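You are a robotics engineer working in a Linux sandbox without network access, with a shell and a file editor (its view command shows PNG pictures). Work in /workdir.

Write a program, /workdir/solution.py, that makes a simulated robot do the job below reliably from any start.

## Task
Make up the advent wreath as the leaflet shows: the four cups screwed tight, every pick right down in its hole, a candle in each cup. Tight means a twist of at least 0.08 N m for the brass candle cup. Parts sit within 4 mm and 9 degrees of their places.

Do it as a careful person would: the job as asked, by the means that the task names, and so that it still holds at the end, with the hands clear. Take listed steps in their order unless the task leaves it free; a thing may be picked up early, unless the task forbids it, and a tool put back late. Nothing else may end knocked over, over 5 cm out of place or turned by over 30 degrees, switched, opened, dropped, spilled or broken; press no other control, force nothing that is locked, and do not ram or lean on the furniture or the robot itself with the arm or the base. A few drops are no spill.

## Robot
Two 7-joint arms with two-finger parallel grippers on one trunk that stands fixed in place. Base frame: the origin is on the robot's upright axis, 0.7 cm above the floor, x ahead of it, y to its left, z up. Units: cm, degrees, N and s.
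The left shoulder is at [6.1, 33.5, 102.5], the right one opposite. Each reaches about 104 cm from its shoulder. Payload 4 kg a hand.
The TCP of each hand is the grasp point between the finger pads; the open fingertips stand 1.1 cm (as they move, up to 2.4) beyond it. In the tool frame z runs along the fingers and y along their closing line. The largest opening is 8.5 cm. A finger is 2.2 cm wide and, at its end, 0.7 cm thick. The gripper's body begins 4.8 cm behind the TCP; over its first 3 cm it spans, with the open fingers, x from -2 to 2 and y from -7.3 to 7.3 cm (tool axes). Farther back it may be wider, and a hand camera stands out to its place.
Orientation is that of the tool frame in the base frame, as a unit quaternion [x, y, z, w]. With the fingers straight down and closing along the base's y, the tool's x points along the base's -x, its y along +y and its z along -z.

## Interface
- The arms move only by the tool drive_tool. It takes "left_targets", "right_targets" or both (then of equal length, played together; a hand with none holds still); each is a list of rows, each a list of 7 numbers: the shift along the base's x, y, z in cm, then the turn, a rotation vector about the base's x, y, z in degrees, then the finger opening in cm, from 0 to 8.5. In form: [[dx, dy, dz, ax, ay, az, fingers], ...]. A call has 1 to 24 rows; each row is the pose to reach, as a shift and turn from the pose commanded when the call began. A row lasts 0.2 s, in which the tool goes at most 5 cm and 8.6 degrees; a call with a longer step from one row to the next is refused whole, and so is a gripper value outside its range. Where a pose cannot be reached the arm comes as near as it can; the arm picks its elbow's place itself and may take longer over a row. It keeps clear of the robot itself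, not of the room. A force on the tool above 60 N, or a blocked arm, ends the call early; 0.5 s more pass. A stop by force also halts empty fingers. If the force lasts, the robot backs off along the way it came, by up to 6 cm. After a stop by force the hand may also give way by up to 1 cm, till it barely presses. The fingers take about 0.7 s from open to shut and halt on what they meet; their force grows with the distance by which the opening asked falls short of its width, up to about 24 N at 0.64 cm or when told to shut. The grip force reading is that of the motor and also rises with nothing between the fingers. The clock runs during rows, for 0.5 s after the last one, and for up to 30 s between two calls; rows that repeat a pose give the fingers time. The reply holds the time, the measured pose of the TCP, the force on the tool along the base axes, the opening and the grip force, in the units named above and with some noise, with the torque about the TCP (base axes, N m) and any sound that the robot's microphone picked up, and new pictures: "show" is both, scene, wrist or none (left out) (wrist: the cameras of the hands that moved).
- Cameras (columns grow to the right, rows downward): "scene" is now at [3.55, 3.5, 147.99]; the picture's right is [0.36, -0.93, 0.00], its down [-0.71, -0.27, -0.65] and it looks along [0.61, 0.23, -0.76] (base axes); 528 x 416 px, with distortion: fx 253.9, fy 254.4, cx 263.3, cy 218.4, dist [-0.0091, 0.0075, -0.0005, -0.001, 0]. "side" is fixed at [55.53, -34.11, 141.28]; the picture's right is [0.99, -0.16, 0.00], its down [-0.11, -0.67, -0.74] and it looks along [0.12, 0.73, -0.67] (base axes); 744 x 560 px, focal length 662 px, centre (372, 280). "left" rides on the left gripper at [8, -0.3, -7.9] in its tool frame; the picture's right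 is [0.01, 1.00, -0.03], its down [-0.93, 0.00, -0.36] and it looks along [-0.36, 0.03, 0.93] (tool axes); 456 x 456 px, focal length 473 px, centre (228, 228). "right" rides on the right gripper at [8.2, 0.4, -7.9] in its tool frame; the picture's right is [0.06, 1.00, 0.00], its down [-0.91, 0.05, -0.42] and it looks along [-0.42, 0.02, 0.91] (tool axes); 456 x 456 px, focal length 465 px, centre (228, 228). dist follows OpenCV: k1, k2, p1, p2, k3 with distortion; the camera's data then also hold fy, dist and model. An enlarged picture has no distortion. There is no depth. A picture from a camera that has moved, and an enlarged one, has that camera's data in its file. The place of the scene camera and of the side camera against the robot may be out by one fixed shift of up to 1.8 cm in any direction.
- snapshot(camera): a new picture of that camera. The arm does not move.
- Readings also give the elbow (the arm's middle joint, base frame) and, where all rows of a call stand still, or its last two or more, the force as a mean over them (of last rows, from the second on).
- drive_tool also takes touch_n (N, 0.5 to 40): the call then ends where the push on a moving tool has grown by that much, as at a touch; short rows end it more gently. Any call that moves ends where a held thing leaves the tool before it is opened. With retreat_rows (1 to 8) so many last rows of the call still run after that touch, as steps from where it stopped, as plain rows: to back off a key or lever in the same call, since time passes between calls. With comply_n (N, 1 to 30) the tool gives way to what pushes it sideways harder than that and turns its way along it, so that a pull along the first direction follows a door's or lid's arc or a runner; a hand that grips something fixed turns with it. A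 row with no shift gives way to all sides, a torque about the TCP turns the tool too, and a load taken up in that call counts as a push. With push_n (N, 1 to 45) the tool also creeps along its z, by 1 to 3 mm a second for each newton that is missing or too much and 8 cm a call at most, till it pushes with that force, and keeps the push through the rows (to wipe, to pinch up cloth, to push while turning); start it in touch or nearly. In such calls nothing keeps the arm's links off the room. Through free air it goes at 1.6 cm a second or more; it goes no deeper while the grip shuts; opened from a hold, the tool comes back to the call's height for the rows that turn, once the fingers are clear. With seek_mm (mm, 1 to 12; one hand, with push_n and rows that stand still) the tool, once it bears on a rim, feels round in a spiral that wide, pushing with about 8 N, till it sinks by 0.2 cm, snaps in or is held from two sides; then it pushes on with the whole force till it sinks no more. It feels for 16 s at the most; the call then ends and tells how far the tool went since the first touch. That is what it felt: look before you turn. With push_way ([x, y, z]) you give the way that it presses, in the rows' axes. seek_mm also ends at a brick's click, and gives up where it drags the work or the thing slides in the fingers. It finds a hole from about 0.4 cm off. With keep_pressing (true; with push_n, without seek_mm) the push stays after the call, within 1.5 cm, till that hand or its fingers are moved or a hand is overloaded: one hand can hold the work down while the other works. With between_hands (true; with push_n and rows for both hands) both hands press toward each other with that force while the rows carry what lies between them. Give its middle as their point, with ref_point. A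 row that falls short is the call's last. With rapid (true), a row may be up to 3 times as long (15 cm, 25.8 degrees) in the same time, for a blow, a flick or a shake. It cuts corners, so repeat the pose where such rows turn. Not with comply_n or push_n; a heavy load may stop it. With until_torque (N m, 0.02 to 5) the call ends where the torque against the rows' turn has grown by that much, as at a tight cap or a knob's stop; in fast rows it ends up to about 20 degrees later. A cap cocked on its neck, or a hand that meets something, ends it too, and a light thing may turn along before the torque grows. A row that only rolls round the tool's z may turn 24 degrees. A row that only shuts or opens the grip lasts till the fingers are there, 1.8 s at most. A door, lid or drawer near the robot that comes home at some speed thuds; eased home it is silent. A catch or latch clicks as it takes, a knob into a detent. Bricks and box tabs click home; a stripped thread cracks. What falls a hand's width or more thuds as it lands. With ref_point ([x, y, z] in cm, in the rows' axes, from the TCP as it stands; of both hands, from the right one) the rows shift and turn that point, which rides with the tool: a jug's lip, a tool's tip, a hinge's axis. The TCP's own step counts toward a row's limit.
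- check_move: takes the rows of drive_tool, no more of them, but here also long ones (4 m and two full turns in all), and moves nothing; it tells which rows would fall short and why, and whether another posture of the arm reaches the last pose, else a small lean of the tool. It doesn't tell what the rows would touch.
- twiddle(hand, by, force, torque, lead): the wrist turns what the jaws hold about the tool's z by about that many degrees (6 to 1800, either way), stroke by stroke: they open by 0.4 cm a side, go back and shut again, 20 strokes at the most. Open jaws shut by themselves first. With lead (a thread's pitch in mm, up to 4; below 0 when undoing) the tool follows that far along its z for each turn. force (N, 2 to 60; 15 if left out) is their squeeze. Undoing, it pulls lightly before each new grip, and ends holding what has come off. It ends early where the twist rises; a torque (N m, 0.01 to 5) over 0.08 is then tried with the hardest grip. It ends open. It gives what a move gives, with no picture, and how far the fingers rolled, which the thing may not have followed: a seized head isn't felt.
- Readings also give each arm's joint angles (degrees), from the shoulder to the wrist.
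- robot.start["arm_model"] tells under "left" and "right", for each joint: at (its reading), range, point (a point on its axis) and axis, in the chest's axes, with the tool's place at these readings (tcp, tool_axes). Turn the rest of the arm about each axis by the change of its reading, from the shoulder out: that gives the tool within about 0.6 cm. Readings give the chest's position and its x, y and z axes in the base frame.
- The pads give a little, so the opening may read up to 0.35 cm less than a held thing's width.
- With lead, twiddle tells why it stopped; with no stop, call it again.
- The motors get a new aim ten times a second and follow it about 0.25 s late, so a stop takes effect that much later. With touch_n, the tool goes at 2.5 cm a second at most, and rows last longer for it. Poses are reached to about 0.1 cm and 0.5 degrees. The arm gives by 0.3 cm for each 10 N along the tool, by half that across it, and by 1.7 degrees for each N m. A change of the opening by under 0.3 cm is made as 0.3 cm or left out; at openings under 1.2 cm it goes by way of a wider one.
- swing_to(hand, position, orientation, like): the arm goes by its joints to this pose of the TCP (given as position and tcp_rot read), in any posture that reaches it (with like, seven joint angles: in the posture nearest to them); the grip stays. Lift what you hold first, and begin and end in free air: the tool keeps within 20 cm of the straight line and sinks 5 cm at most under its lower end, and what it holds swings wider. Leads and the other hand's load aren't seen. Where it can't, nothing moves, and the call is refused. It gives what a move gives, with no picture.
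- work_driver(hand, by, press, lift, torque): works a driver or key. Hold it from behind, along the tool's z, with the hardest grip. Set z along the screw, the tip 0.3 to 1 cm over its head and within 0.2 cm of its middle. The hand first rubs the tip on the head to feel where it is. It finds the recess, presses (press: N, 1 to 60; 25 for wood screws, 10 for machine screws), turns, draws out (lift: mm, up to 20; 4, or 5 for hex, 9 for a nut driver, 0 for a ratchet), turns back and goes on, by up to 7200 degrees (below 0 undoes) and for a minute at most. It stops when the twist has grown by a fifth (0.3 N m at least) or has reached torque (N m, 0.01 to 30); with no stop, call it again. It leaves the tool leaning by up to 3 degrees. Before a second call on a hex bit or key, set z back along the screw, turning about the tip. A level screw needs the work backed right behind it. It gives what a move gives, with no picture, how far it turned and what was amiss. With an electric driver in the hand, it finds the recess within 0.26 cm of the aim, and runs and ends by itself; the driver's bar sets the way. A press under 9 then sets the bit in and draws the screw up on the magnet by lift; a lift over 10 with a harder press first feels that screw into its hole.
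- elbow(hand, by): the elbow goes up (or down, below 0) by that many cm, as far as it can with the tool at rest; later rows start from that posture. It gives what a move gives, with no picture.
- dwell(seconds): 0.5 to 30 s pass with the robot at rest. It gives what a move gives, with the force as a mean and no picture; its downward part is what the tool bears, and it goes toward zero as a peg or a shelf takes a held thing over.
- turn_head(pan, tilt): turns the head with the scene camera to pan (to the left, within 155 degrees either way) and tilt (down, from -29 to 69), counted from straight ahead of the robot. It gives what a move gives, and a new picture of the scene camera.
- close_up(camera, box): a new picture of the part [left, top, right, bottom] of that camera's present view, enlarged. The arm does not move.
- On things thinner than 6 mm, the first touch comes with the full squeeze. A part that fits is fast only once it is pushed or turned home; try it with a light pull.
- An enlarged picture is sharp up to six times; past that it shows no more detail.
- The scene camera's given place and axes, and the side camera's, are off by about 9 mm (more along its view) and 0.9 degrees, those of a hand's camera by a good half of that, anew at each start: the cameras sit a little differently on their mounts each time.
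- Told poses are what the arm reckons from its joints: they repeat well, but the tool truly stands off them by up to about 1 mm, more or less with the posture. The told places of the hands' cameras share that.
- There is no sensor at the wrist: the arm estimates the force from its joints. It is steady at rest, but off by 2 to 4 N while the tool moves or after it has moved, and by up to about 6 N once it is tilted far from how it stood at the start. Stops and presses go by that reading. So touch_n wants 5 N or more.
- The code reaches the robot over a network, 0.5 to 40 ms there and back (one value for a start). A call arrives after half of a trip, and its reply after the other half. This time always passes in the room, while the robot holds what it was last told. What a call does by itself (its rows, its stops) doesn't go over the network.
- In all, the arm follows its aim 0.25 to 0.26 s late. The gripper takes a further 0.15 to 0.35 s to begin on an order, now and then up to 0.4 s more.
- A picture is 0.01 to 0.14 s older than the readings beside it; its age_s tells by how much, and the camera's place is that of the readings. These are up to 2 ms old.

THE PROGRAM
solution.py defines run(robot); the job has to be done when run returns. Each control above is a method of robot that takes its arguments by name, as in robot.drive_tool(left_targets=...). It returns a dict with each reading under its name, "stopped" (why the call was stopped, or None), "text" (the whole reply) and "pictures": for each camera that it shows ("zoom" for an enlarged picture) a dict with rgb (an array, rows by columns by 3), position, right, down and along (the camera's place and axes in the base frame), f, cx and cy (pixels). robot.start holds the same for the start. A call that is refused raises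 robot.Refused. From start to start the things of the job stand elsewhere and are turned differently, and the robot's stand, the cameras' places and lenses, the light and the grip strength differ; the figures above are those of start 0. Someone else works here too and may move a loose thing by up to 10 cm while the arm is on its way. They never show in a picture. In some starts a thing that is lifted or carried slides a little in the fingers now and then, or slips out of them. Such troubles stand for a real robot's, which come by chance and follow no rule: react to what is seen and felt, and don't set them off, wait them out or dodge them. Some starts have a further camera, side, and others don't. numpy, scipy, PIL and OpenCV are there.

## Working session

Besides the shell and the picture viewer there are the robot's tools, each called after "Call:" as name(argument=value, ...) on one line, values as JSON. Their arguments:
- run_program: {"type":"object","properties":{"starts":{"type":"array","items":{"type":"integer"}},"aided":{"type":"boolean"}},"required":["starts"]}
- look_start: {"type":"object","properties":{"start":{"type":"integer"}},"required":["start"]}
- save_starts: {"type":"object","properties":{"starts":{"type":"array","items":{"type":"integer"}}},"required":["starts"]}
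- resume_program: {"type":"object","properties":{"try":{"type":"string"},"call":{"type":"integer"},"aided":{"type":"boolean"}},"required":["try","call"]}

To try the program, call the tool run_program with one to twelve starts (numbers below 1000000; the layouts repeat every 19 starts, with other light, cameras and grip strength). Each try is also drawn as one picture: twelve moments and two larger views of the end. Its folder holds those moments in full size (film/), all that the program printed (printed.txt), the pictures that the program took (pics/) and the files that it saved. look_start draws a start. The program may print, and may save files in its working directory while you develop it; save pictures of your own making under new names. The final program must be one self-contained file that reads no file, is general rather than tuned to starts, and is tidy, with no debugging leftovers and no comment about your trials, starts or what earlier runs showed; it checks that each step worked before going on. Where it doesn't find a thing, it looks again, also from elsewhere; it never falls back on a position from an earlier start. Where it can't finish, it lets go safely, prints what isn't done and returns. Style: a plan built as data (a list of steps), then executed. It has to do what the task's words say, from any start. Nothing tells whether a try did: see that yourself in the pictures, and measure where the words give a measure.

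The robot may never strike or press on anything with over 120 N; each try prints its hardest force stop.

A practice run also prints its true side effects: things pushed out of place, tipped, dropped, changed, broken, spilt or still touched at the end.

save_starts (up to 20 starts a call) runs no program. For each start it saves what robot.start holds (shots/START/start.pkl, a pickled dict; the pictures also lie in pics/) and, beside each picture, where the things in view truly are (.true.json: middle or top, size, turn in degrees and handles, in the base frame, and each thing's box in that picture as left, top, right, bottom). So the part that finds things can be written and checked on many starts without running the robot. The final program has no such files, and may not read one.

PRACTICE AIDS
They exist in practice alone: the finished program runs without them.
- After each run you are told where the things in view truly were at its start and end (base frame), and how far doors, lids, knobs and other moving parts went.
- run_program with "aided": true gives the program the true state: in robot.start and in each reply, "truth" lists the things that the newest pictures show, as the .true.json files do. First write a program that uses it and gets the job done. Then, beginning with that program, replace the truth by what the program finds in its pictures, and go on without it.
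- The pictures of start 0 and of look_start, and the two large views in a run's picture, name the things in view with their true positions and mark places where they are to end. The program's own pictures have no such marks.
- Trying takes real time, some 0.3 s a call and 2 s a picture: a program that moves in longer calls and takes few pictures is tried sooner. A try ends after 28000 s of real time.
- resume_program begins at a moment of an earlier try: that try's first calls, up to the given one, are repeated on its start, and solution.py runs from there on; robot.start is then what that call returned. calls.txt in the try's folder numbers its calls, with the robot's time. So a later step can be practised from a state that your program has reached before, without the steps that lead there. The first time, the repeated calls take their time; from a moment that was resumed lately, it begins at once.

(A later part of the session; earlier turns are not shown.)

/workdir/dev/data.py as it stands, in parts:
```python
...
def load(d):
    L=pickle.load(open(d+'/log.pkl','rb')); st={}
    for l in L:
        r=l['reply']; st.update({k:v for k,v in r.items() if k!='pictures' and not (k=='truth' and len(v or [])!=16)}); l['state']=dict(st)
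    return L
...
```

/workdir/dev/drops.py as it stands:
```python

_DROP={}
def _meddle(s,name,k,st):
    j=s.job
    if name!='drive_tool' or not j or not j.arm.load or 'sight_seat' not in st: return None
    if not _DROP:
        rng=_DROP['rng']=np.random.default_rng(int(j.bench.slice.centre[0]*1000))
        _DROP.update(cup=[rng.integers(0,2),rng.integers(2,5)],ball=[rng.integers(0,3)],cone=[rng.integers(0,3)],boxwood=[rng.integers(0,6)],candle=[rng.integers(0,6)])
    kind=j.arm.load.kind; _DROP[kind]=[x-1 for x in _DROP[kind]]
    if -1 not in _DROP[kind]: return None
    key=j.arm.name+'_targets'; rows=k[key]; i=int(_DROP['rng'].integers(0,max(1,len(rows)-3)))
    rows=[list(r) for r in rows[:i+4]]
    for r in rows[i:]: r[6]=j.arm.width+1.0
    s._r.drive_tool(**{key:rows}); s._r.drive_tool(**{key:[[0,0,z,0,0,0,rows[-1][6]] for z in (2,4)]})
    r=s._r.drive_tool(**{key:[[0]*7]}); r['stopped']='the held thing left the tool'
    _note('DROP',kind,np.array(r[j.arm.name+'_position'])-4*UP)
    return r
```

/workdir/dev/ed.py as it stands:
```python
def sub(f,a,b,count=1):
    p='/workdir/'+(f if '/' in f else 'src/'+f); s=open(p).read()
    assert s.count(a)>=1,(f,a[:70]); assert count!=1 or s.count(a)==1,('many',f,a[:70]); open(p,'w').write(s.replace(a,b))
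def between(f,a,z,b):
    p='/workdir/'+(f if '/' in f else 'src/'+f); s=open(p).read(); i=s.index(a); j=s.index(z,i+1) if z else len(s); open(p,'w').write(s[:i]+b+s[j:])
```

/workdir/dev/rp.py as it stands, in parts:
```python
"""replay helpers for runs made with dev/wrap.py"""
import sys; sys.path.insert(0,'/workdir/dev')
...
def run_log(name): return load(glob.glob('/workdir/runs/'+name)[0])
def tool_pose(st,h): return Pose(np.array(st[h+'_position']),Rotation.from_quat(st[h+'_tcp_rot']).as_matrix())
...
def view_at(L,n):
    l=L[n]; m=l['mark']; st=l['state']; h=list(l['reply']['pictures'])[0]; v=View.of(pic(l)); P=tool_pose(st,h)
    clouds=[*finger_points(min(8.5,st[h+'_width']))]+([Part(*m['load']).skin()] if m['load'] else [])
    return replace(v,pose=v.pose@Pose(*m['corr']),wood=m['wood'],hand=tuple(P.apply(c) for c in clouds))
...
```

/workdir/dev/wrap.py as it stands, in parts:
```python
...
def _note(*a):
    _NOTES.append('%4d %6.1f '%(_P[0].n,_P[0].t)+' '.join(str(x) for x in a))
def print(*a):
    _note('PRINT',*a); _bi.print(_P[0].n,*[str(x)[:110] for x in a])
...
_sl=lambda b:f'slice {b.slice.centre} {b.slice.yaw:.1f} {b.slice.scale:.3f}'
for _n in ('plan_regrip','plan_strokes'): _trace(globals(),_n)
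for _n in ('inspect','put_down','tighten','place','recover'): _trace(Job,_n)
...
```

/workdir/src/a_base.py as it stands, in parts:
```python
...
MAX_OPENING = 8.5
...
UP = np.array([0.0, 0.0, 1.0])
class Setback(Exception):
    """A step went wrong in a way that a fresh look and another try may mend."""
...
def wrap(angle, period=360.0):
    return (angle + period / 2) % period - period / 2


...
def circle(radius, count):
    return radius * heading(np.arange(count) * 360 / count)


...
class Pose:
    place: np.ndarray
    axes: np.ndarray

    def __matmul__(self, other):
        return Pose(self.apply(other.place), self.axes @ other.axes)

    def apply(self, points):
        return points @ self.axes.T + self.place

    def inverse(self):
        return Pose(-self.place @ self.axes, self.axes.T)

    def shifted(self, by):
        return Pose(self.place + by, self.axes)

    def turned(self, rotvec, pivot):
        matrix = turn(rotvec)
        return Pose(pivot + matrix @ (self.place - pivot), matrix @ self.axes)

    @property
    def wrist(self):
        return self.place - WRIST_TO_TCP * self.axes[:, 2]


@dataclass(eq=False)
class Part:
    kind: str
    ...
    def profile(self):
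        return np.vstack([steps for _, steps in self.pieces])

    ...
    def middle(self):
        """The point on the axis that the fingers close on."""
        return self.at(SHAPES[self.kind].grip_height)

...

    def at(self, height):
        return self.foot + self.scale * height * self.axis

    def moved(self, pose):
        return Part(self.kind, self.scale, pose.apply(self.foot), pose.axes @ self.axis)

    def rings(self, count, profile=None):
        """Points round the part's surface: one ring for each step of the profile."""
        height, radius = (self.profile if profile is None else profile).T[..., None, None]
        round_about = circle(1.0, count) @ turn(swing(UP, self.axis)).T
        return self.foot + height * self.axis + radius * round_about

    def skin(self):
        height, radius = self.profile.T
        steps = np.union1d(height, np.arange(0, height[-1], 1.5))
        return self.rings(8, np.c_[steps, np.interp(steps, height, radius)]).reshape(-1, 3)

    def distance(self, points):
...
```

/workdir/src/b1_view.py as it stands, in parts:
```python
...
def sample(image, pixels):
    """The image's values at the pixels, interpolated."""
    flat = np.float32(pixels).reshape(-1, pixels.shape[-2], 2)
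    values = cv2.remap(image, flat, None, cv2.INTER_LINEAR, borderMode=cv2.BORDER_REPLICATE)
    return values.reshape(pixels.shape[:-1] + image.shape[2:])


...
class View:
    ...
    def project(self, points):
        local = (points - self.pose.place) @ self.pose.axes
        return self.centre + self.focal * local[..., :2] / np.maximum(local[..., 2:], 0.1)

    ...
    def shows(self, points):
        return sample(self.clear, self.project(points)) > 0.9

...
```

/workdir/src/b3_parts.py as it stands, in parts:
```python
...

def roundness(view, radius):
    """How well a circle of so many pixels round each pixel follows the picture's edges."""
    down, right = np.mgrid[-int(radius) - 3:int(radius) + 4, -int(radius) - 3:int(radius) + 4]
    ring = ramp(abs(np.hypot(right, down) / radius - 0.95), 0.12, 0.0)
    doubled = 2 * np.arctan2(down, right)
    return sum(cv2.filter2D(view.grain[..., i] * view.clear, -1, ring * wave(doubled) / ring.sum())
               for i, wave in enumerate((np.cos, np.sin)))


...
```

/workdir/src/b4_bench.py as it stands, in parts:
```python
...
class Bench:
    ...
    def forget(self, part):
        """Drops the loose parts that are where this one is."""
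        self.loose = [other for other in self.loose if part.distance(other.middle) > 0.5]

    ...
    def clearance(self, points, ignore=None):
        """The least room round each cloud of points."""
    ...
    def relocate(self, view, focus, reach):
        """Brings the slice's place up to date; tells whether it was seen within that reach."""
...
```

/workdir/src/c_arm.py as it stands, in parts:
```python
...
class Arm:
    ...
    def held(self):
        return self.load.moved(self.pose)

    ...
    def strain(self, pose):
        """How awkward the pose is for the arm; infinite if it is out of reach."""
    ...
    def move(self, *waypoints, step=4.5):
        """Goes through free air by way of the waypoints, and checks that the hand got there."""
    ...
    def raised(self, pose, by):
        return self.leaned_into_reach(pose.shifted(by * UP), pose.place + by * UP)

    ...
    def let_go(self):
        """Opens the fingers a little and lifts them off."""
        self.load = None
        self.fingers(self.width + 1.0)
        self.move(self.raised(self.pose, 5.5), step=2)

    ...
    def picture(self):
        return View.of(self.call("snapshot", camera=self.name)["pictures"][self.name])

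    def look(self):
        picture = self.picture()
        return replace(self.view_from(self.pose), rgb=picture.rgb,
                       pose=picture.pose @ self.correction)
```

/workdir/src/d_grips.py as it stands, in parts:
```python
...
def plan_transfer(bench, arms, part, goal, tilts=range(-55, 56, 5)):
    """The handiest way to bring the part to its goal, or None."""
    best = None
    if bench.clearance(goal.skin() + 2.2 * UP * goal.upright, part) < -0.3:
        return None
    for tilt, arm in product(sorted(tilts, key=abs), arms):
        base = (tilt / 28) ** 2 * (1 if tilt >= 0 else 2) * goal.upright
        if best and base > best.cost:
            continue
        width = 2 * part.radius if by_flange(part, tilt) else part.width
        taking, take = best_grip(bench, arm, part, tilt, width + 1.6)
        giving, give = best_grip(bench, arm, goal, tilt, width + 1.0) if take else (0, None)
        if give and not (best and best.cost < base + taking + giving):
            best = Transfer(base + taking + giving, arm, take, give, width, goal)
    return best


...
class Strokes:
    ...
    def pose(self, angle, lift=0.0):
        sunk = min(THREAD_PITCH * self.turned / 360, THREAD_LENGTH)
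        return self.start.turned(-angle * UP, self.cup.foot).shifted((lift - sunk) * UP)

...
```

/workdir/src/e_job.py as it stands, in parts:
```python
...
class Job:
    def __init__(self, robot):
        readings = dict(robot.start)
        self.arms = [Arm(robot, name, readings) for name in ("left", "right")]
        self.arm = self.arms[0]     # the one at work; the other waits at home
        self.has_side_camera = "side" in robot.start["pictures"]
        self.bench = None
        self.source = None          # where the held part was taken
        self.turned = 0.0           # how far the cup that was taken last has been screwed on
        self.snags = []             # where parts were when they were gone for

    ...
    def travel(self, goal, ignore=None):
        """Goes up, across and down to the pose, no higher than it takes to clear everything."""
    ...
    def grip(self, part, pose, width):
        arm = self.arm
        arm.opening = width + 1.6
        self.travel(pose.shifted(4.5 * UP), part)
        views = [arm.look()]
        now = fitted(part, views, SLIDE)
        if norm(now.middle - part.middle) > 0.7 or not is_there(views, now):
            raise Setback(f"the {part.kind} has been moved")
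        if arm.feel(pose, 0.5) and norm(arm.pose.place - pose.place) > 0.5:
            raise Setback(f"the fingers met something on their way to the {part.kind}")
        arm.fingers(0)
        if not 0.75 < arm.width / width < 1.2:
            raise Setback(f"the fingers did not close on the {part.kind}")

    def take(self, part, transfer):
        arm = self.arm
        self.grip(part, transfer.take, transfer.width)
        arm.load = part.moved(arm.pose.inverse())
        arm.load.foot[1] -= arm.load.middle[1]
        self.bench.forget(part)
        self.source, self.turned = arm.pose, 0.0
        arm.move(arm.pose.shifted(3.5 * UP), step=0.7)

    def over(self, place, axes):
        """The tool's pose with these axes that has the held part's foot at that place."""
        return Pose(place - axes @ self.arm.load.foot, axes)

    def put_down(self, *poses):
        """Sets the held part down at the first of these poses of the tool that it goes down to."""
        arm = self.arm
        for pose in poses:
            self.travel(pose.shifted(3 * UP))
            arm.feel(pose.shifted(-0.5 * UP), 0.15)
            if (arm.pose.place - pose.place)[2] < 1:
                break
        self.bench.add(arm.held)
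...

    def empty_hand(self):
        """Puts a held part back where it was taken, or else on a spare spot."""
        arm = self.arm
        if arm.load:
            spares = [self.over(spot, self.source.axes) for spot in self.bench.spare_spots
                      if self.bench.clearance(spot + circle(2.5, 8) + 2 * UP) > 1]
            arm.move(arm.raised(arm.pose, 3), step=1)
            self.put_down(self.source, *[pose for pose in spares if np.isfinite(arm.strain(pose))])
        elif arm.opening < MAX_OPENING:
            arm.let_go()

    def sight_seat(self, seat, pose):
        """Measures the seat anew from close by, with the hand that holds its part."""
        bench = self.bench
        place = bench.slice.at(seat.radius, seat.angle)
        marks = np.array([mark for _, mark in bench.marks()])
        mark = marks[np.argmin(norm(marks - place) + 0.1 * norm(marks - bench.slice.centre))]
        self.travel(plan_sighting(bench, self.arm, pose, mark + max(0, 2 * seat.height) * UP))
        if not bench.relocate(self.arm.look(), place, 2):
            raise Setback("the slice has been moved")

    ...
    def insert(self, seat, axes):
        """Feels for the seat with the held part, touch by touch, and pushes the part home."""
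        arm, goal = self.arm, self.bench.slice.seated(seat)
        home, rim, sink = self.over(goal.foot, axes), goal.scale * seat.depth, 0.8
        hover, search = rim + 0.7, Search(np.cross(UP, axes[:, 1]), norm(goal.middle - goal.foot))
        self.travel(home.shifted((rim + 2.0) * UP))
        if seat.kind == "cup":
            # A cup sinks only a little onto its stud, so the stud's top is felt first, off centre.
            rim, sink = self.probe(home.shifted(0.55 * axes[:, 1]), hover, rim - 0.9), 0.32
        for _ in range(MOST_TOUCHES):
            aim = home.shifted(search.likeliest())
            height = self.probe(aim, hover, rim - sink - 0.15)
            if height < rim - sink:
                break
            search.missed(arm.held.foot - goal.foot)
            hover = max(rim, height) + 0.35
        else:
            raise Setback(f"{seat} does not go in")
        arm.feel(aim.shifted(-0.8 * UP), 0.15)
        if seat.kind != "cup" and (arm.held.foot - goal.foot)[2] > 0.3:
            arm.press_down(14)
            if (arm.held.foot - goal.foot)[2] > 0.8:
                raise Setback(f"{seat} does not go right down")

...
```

View /workdir/v/a.png

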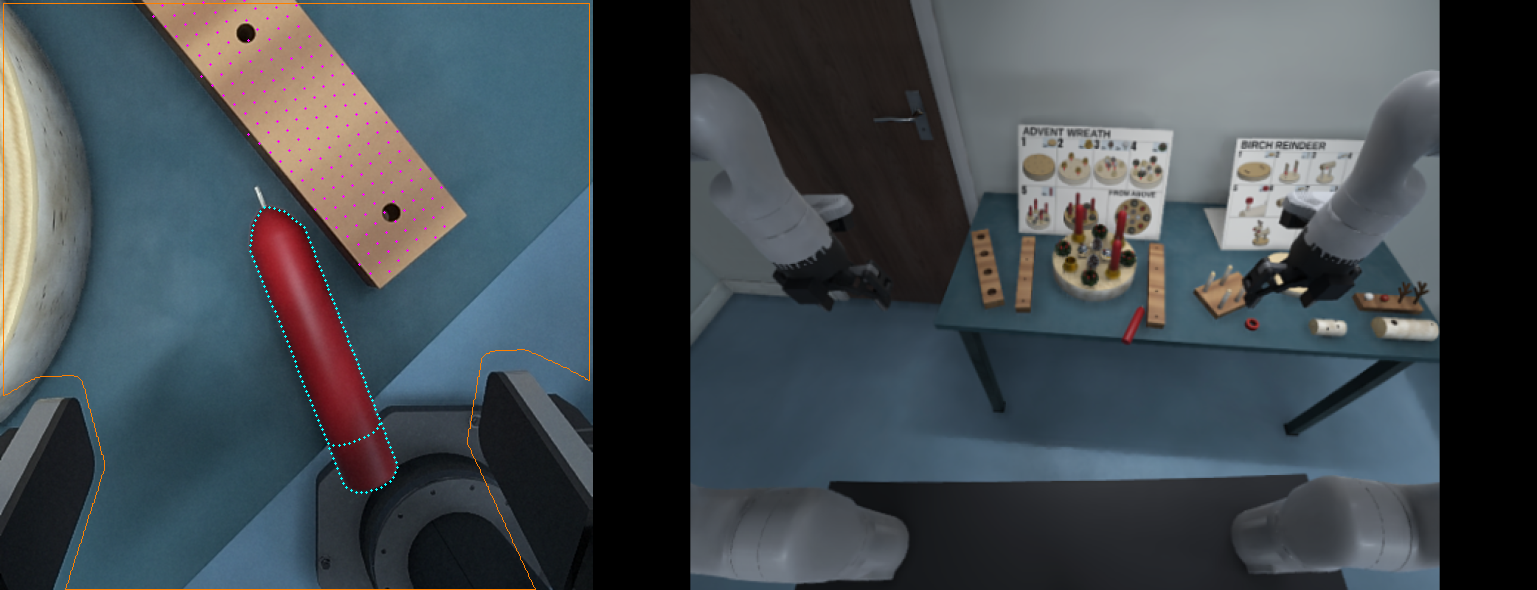

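```bash
cd /workdir/dev && cat > t2.py <<'EOF'
from ed import *
sub('a_base.py','''    def skin(self):
        height, radius = self.profile.T
        steps = np.union1d(height, np.arange(0, height[-1], 1.5))
        return self.rings(8, np.c_[steps, np.interp(steps, height, radius)]).reshape(-1, 3)
''','''    def skin(self, count=8):
        height, radius = self.profile.T
        steps = np.union1d(height, np.arange(0, height[-1], 12 / count))
        return self.rings(count, np.c_[steps, np.interp(steps, height, radius)]).reshape(-1, 3)
''')
sub('a_base.py','''    def at(self, height):
        return self.foot''','''    @property
    def leeway(self):
        """How much wider than the part the fingers open; a fallen part may lie in a tight spot."""
        return 1.6 if self.upright else 0.8

    def at(self, height):
        return self.foot''')
sub('d_grips.py','tilt, width + 1.6)','tilt, width + part.leeway)')
sub('e_job.py','arm.opening = width + 1.6','arm.opening = width + part.leeway')
sub('b3_parts.py','''def roundness(''','''def slippage(before, now, part):
    """How far the held part has slid down since the earlier picture of the same hand."""
    points, slides = part.skin(96), np.arange(0, 4, 0.1)
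    places = [(before, (before.pose @ now.pose.inverse()).apply(points)),
              (replace(now, hand=now.hand[:2]), points - slides[:, None, None] * UP)]
    was, found = [sample(view.grain, view.project(cloud)) * view.shows(cloud)[..., None]
                  for view, cloud in places]
    return slides[np.argmax((was * found).sum(axis=(1, 2)) * (1 - 0.05 * slides))]


def roundness(''')
sub('e_job.py','''        self.source = None          # where the held part was taken
''','''        self.source = None          # where the held part's foot was, and the tool's axes there
        self.as_taken = None        # a picture of that part in the fingers
''')
between('e_job.py','    def take(self','    def over(','''    def take(self, part, transfer):
        arm = self.arm
        self.grip(part, transfer.take, transfer.width)
        self.as_taken = arm.look()
        arm.load = part.moved(arm.pose.inverse())
        arm.load.foot[1] -= arm.load.middle[1]
        self.bench.forget(part)
        self.source, self.turned = Pose(arm.held.foot, arm.pose.axes), 0.0
        arm.move(arm.pose.shifted(3.5 * UP), step=0.7)
        self.check_hold()

    def check_hold(self):
        """Makes sure that the part still sits in the fingers as it did; returns the picture."""
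        arm, view = self.arm, self.arm.look()
        slid = slippage(self.as_taken, view, arm.held)
        if slid > 0.65:
            arm.load.foot -= slid * UP @ arm.pose.axes
            raise Setback(f"the {arm.load.kind} has slid in the fingers")
        return view

''')
between('e_job.py','    def empty_hand','    def sight_seat','''    def empty_hand(self):
        """Puts a held part back where it was taken, or else on a spare spot."""
        arm, bench = self.arm, self.bench
        if arm.load:
            spots = [spot for spot in bench.spare_spots
                     if bench.clearance(spot + circle(2.5, 8) + 2 * UP) > 1]
            back, *spares = [self.over(at, self.source.axes) for at in (self.source.place, *spots)]
            arm.move(arm.raised(arm.pose, 3), step=1)
            self.put_down(back, *[pose for pose in spares if np.isfinite(arm.strain(pose))])
        elif arm.opening < MAX_OPENING:
            arm.let_go()

''')
sub('e_job.py','bench.relocate(self.arm.look(), place, 2)','bench.relocate(self.check_hold(), place, 2)')
sub('e_job.py','''        self.travel(home.shifted((rim + 2.0) * UP))
''','''        self.travel(home.shifted((rim + 2.0) * UP))
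        self.check_hold()
''')
sub('e_job.py','hover, search = rim + 0.7,','hover, search = rim + 0.9,')
sub('dev/wrap.py',"for _n in ('plan_regrip','plan_strokes')","for _n in ('plan_regrip','plan_strokes','slippage')")
open('/workdir/dev/drops.py','w').write('''
_DROP={}
def _meddle(s,name,k,st):
    j=s.job
    if name!='drive_tool' or not j or not j.arm.load: return None
    if not _DROP:
        rng=_DROP['rng']=np.random.default_rng(int(j.bench.slice.centre[0]*1000))
        _DROP.update(cup=[rng.integers(0,2),rng.integers(2,5)],ball=[rng.integers(0,3)],cone=[rng.integers(0,3)],boxwood=[rng.integers(0,6)],candle=[rng.integers(0,6)])
    key=j.arm.name+'_targets'; kind=j.arm.load.kind; rng=_DROP['rng']
    if 'take' in st and rng.random()<0.12:
        d=float(rng.uniform(.4,dict(cup=1.1,candle=3).get(kind,.95))); w=j.arm.width+.8
        for rows in ([[0]*6+[w]],[[0,0,d,0,0,0,w]]*2,[[0]*7]): s._r.drive_tool(**{key:rows})
        _note('SLIDE',kind,round(d,2)); return s._r.drive_tool(**{key:[[r[0],r[1],max(0,r[2]-d)]+r[3:] for r in k[key]]})
    if 'sight_seat' not in st: return None
    _DROP[kind]=[x-1 for x in _DROP[kind]]
    if -1 not in _DROP[kind]: return None
    rows=k[key]; i=int(rng.integers(0,max(1,len(rows)-3)))
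    rows=[list(r) for r in rows[:i+4]]
    for r in rows[i:]: r[6]=j.arm.width+1.0
    s._r.drive_tool(**{key:rows}); s._r.drive_tool(**{key:[[0,0,z,0,0,0,rows[-1][6]] for z in (2,4)]})
    r=s._r.drive_tool(**{key:[[0]*7]}); r['stopped']='the held thing left the tool'
    _note('DROP',kind,np.array(r[j.arm.name+'_position'])-4*UP)
    return r
''')
EOF
python3 t2.py; cd ..; ./build.sh dev/wrap.py dev/drops.py; python3 dev/lint.py; cd dev; cat > t1.py <<'EOF'
from rp import *
import time
# smoke test with two different candle holds of the same hand
L=run_log('017_start53'); a=view_at(L,631); b=view_at(L,670); a=replace(a,hand=a.hand[:2]); m=L[670]['mark']; p=Part(*m['load']).moved(tool_pose(L[670]['state'],m['arm']))
t=time.time(); print(slippage(a,b,p),slippage(replace(b,hand=b.hand[:2]),b,p),time.time()-t,p.skin(96).shape)
EOF
python3 t1.py
```

```text
1782 solution.py
undefined set()
unused ['run']
long []
3.8000000000000003 0.0 0.1560819149017334 (9408, 3)
```

Call:
run_program(starts=[48,50,52,54], aided=true)

```text
start 48: the program ran to its end; ended at 1216 s after 625 calls; force stops 0; side effects: none; picture: runs/018_start48/film.png
truly, at the start (base frame, cm): large birch slice middle [68.9, 15.4, 76.9], turned -71.0 degrees; tall red candle middle [55.5, 37.6, 79.9], turned 17.0 degrees; tall red candle middle [62.0, 39.0, 79.9], turned -87.0 degrees; tall red candle middle [68.5, 40.4, 79.9], turned -155.0 degrees; tall red candle middle [75.1, 41.8, 79.9], turned 154.0 degrees; silver ball pick middle [51.5, 29.2, 77.3], turned -144.0 degrees; boxwood pick middle [58.6, -11.0, 77.3], turned 6.0 degrees; frosted cone pick middle [58.1, 30.4, 77.6], turned -180.0 degrees; boxwood pick middle [65.7, -8.8, 77.3], turned -174.0 degrees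; silver ball pick middle [64.7, 31.6, 77.3], turned 126.0 degrees; boxwood pick middle [72.8, -6.5, 77.3], turned 107.0 degrees; frosted cone pick middle [71.2, 32.8, 77.6], turned 123.0 degrees; boxwood pick middle [79.9, -4.2, 77.3], turned -105.0 degrees; brass candle cup middle [51.0, 21.8, 75.6], turned -76.0 degrees; brass candle cup middle [50.5, 13.0, 75.6], turned -82.0 degrees; brass candle cup middle [51.5, 7.3, 75.6], turned -73.0 degrees
truly, at the end (base frame, cm): large birch slice middle [68.8, 15.4, 76.9], turned -71.0 degrees; tall red candle middle [55.5, 37.6, 79.9], turned 17.0 degrees; tall red candle middle [62.0, 39.0, 79.9], turned -87.0 degrees; tall red candle middle [68.5, 40.4, 79.9], turned -155.0 degrees; tall red candle middle [75.1, 41.8, 79.9], turned 154.0 degrees; silver ball pick middle [51.5, 29.3, 77.3], turned -144.0 degrees; boxwood pick middle [58.6, -11.0, 77.3], turned 6.0 degrees; frosted cone pick middle [58.1, 30.4, 77.6], turned 180.0 degrees; boxwood pick middle [65.7, -8.8, 77.3], turned -174.0 degrees; silver ball pick middle [64.7, 31.6, 77.3], turned 126.0 degrees; boxwood pick middle [72.8, -6.5, 77.3], turned 107.0 degrees; frosted cone pick middle [71.2, 32.8, 77.6], turned 123.0 degrees; boxwood pick middle [79.9, -4.2, 77.3], turned -105.0 degrees; brass candle cup middle [49.7, 25.6, 75.7], turned 93.0 degrees; brass candle cup middle [75.3, 12.2, 80.4], turned 131.0 degrees; brass candle cup middle [65.6, 8.9, 80.4], turned 145.0 degrees
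53 place: the cup has slid in the fingers
75 place: the cup slipped out of the fingers
228 place: the cup slipped out of the fingers
352 place: the cup at 45 degrees does not go in
461 place: there is no way to grip the cup
470 place: there is no way to grip the cup
560 place: there is no way to grip the cup
569 place: there is no way to grip the cup
579 place: there is no way to grip the cup
588 place: there is no way to grip the cup
598 place: the cup is no longer where it was
607 place: the cup is no longer where it was
616 place: there is no way to grip the cup
618 Not done: place the cup at 135 degrees
618 Not done: tighten the cup at 135 degrees
618 Not done: place the cone at 0 degrees
618 Not done: place the cone at 180 degrees
618 Not done: place the ball at -90 degrees
618 Not done: place the ball at 90 degrees
618 Not done: place the boxwood at 0 degrees
618 Not done: place the boxwood at 90 degrees
618 Not done: place the boxwood at -90 degrees
618 Not done: place the boxwood at 180 degrees
618 Not done: place the candle at -45 degrees
618 Not done: place the candle at 45 degrees
618 Not done: place the candle at -135 degrees
618 Not done: place the candle at 135 degrees
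618 Not done: check_wreath
real 1027 cpu 97

start 50: the program ran to its end; ended at 1232 s after 611 calls; force stops 0; side effects: none; picture: runs/018_start50/film.png
truly, at the start (base frame, cm): large birch slice middle [70.1, -0.8, 76.6], turned -83.0 degrees; tall red candle middle [58.9, 24.5, 80.1], turned -90.0 degrees; tall red candle middle [66.5, 24.9, 80.1], turned -103.0 degrees; tall red candle middle [74.0, 25.2, 80.1], turned -165.0 degrees; tall red candle middle [81.6, 25.6, 80.1], turned 153.0 degrees; silver ball pick middle [54.4, 17.3, 77.1], turned -53.0 degrees; boxwood pick middle [55.8, -22.9, 77.1], turned -116.0 degrees; frosted cone pick middle [62.0, 17.0, 77.4], turned 153.0 degrees; boxwood pick middle [63.8, -20.1, 77.1], turned -91.0 degrees; silver ball pick middle [69.5, 16.8, 77.1], turned 133.0 degrees; boxwood pick middle [71.7, -17.4, 77.1], turned -50.0 degrees; frosted cone pick middle [77.1, 16.6, 77.4], turned 83.0 degrees; boxwood pick middle [79.7, -14.6, 77.1], turned 131.0 degrees; brass candle cup middle [53.1, 6.2, 75.2], turned 46.0 degrees; brass candle cup middle [51.6, -1.9, 75.2], turned 61.0 degrees; brass candle cup middle [54.8, -7.3, 75.2], turned -87.0 degrees
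truly, at the end (base frame, cm): large birch slice middle [70.1, -0.9, 76.6], turned -85.0 degrees; tall red candle middle [58.9, 24.5, 80.1], turned -90.0 degrees; tall red candle middle [66.5, 24.9, 80.1], turned -103.0 degrees; tall red candle middle [74.0, 25.2, 80.1], turned -165.0 degrees; tall red candle middle [81.6, 25.6, 80.1], turned 153.0 degrees; silver ball pick middle [54.4, 17.3, 77.1], turned -53.0 degrees; boxwood pick middle [55.8, -22.9, 77.1], turned -116.0 degrees; frosted cone pick middle [71.9, -0.3, 80.9], turned -63.0 degrees; boxwood pick middle [63.8, -20.1, 77.1], turned -91.0 degrees; silver ball pick middle [69.5, 16.8, 77.1], turned 133.0 degrees; boxwood pick middle [71.7, -17.4, 77.1], turned -50.0 degrees; frosted cone pick middle [77.1, 16.6, 77.4], turned 83.0 degrees; boxwood pick middle [79.7, -14.6, 77.1], turned 131.0 degrees; brass candle cup middle [63.8, 4.4, 80.6], turned 13.0 degrees; brass candle cup middle [76.4, -6.1, 80.6], turned -68.0 degrees; brass candle cup middle [75.4, 5.4, 80.6], turned -178.0 degrees
176 place: the cup has been moved
195 place: the cup slipped out of the fingers
214 place: the cup slipped out of the fingers
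531 place: the cone has slid in the fingers
554 place: the cone slipped out of the fingers
565 place: there is no way to grip the cone
574 place: there is no way to grip the cone
583 place: there is no way to grip the cone
592 place: there is no way to grip the cone
601 place: there is no way to grip the cone
602 Not done: place the cone at 0 degrees
602 Not done: place the cone at 180 degrees
602 Not done: place the ball at -90 degrees
602 Not done: place the ball at 90 degrees
602 Not done: place the boxwood at 0 degrees
602 Not done: place the boxwood at 90 degrees
602 Not done: place the boxwood at -90 degrees
602 Not done: place the boxwood at 180 degrees
602 Not done: place the candle at -45 degrees
602 Not done: place the candle at 45 degrees
602 Not done: place the candle at -135 degrees
602 Not done: place the candle at 135 degrees
602 Not done: check_wreath
real 1057 cpu 89

start 52: the program ran to its end; ended at 1208 s after 643 calls; force stops 0; side effects: none; picture: runs/018_start52/film.png
truly, at the start (base frame, cm): large birch slice middle [67.7, -5.2, 76.0], turned -100.0 degrees; tall red candle middle [56.0, 20.9, 79.1], turned -141.0 degrees; tall red candle middle [62.4, 23.3, 79.1], turned -30.0 degrees; tall red candle middle [68.8, 25.6, 79.1], turned 60.0 degrees; tall red candle middle [75.1, 28.0, 79.1], turned -92.0 degrees; silver ball pick middle [60.7, 8.9, 76.4], turned 169.0 degrees; boxwood pick middle [55.8, -23.8, 76.4], turned 128.0 degrees; frosted cone pick middle [67.3, 10.5, 76.7], turned -164.0 degrees; boxwood pick middle [63.3, -24.3, 76.4], turned -75.0 degrees; silver ball pick middle [73.9, 12.2, 76.4], turned -70.0 degrees; boxwood pick middle [70.8, -24.7, 76.4], turned 159.0 degrees; frosted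 cone pick middle [80.5, 13.8, 76.7], turned -67.0 degrees; boxwood pick middle [78.4, -25.2, 76.4], turned 155.0 degrees; brass candle cup middle [52.1, 9.0, 74.7], turned -108.0 degrees; brass candle cup middle [52.1, 1.6, 74.7], turned -67.0 degrees; brass candle cup middle [53.1, -4.9, 74.7], turned -158.0 degrees
truly, at the end (base frame, cm): large birch slice middle [67.8, -5.1, 76.0], turned -102.0 degrees; tall red candle middle [56.0, 20.9, 79.1], turned -141.0 degrees; tall red candle middle [62.4, 23.3, 79.1], turned -30.0 degrees; tall red candle middle [68.8, 25.6, 79.1], turned 60.0 degrees; tall red candle middle [75.1, 28.0, 79.1], turned -92.0 degrees; silver ball pick middle [67.2, -8.0, 78.7], turned 116.0 degrees; boxwood pick middle [55.8, -23.8, 76.4], turned 128.0 degrees; frosted cone pick middle [70.7, -5.7, 79.0], turned -174.0 degrees; boxwood pick middle [63.3, -24.3, 76.4], turned -75.0 degrees; silver ball pick middle [71.3, 9.1, 75.3], turned -31.0 degrees; boxwood pick middle [70.8, -24.7, 76.4], turned 159.0 degrees; frosted cone pick middle [64.9, -4.5, 79.0], turned -109.0 degrees; boxwood pick middle [78.4, -25.2, 76.4], turned 155.0 degrees; brass candle cup middle [71.9, -11.3, 79.6], turned -140.0 degrees; brass candle cup middle [61.7, -9.2, 79.6], turned -18.0 degrees; brass candle cup middle [74.0, -1.1, 79.6], turned -142.0 degrees
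55 place: the cup slipped out of the fingers
158 place: the cup slipped out of the fingers
290 place: the cup has slid in the fingers
501 place: the cone has slid in the fingers
571 place: the ball slipped out of the fingers
582 place: there is no way to grip the ball
591 place: there is no way to grip the ball
600 place: there is no way to grip the ball
609 place: there is no way to grip the ball
618 place: there is no way to grip the ball
627 place: there is no way to grip the ball
628 Not done: place the ball at 90 degrees
628 Not done: place the boxwood at 0 degrees
628 Not done: place the boxwood at 90 degrees
628 Not done: place the boxwood at -90 degrees
628 Not done: place the boxwood at 180 degrees
628 Not done: place the candle at -45 degrees
628 Not done: place the candle at 45 degrees
628 Not done: place the candle at -135 degrees
628 Not done: place the candle at 135 degrees
628 Not done: check_wreath
real 1222 cpu 72

start 54: the program ran to its end; ended at 1761 s after 918 calls; force stops 0; side effects: none; picture: runs/018_start54/film.png
truly, at the start (base frame, cm): large birch slice middle [66.6, 19.4, 76.3], turned -77.0 degrees; tall red candle middle [50.2, 42.9, 79.3], turned 2.0 degrees; tall red candle middle [56.4, 45.4, 79.3], turned -62.0 degrees; tall red candle middle [62.5, 47.9, 79.3], turned -63.0 degrees; tall red candle middle [68.7, 50.4, 79.3], turned -115.0 degrees; silver ball pick middle [53.5, 36.2, 76.7], turned -177.0 degrees; boxwood pick middle [57.4, -5.4, 76.7], turned -160.0 degrees; frosted cone pick middle [60.0, 37.2, 77.0], turned -49.0 degrees; boxwood pick middle [63.6, -1.4, 76.7], turned -107.0 degrees; silver ball pick middle [66.6, 38.3, 76.7], turned 28.0 degrees; boxwood pick middle [69.9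, 2.5, 76.7], turned -65.0 degrees; frosted cone pick middle [73.2, 39.3, 77.0], turned 130.0 degrees; boxwood pick middle [76.2, 6.4, 76.7], turned -26.0 degrees; brass candle cup middle [49.9, 28.5, 75.0], turned -71.0 degrees; brass candle cup middle [52.3, 16.2, 75.0], turned -84.0 degrees; brass candle cup middle [53.1, 10.6, 75.0], turned -83.0 degrees
truly, at the end (base frame, cm): large birch slice middle [66.5, 19.7, 76.3], turned -86.0 degrees; tall red candle middle [50.2, 42.9, 79.3], turned 2.0 degrees; tall red candle middle [56.4, 45.4, 79.3], turned -62.0 degrees; tall red candle middle [62.5, 47.9, 79.3], turned -63.0 degrees; tall red candle middle [68.7, 50.4, 79.3], turned -115.0 degrees; silver ball pick middle [66.7, 16.7, 79.0], turned -167.0 degrees; boxwood pick middle [74.4, 20.2, 79.0], turned -115.0 degrees; frosted cone pick middle [69.4, 19.9, 79.3], turned -68.0 degrees; boxwood pick middle [62.7, 8.0, 75.9], turned 8.0 degrees; silver ball pick middle [66.3, 22.6, 79.0], turned 27.0 degrees; boxwood pick middle [66.0, 27.7, 79.0], turned -128.0 degrees; frosted cone pick middle [63.5, 19.5, 79.3], turned 93.0 degrees; boxwood pick middle [67.0, 11.7, 79.0], turned -42.0 degrees; brass candle cup middle [61.1, 24.5, 79.8], turned -43.0 degrees; brass candle cup middle [61.7, 14.3, 79.8], turned -47.0 degrees; brass candle cup middle [71.9, 14.9, 79.8], turned -28.0 degrees
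147 place: the cup slipped out of the fingers
255 place: the cup slipped out of the fingers
272 place: the cup has been moved
290 place: the cup has slid in the fingers
415 place: the seat cannot be seen past the held part
634 place: the boxwood slipped out of the fingers
684 place: the boxwood at -90 degrees does not go right down
685 place: the left hand fell short (out of reach)
706 place: the boxwood has slid in the fingers
720 place: there is no way to grip the boxwood
729 place: there is no way to grip the boxwood
849 place: the boxwood at -90 degrees does not go in
900 place: the left hand fell short (out of reach)
903 Not done: place the boxwood at -90 degrees
903 Not done: place the boxwood at 180 degrees
903 Not done: place the candle at -45 degrees
903 Not done: place the candle at 45 degrees
903 Not done: place the candle at -135 degrees
903 Not done: place the candle at 135 degrees
903 Not done: check_wreath
real 1445 cpu 122
```

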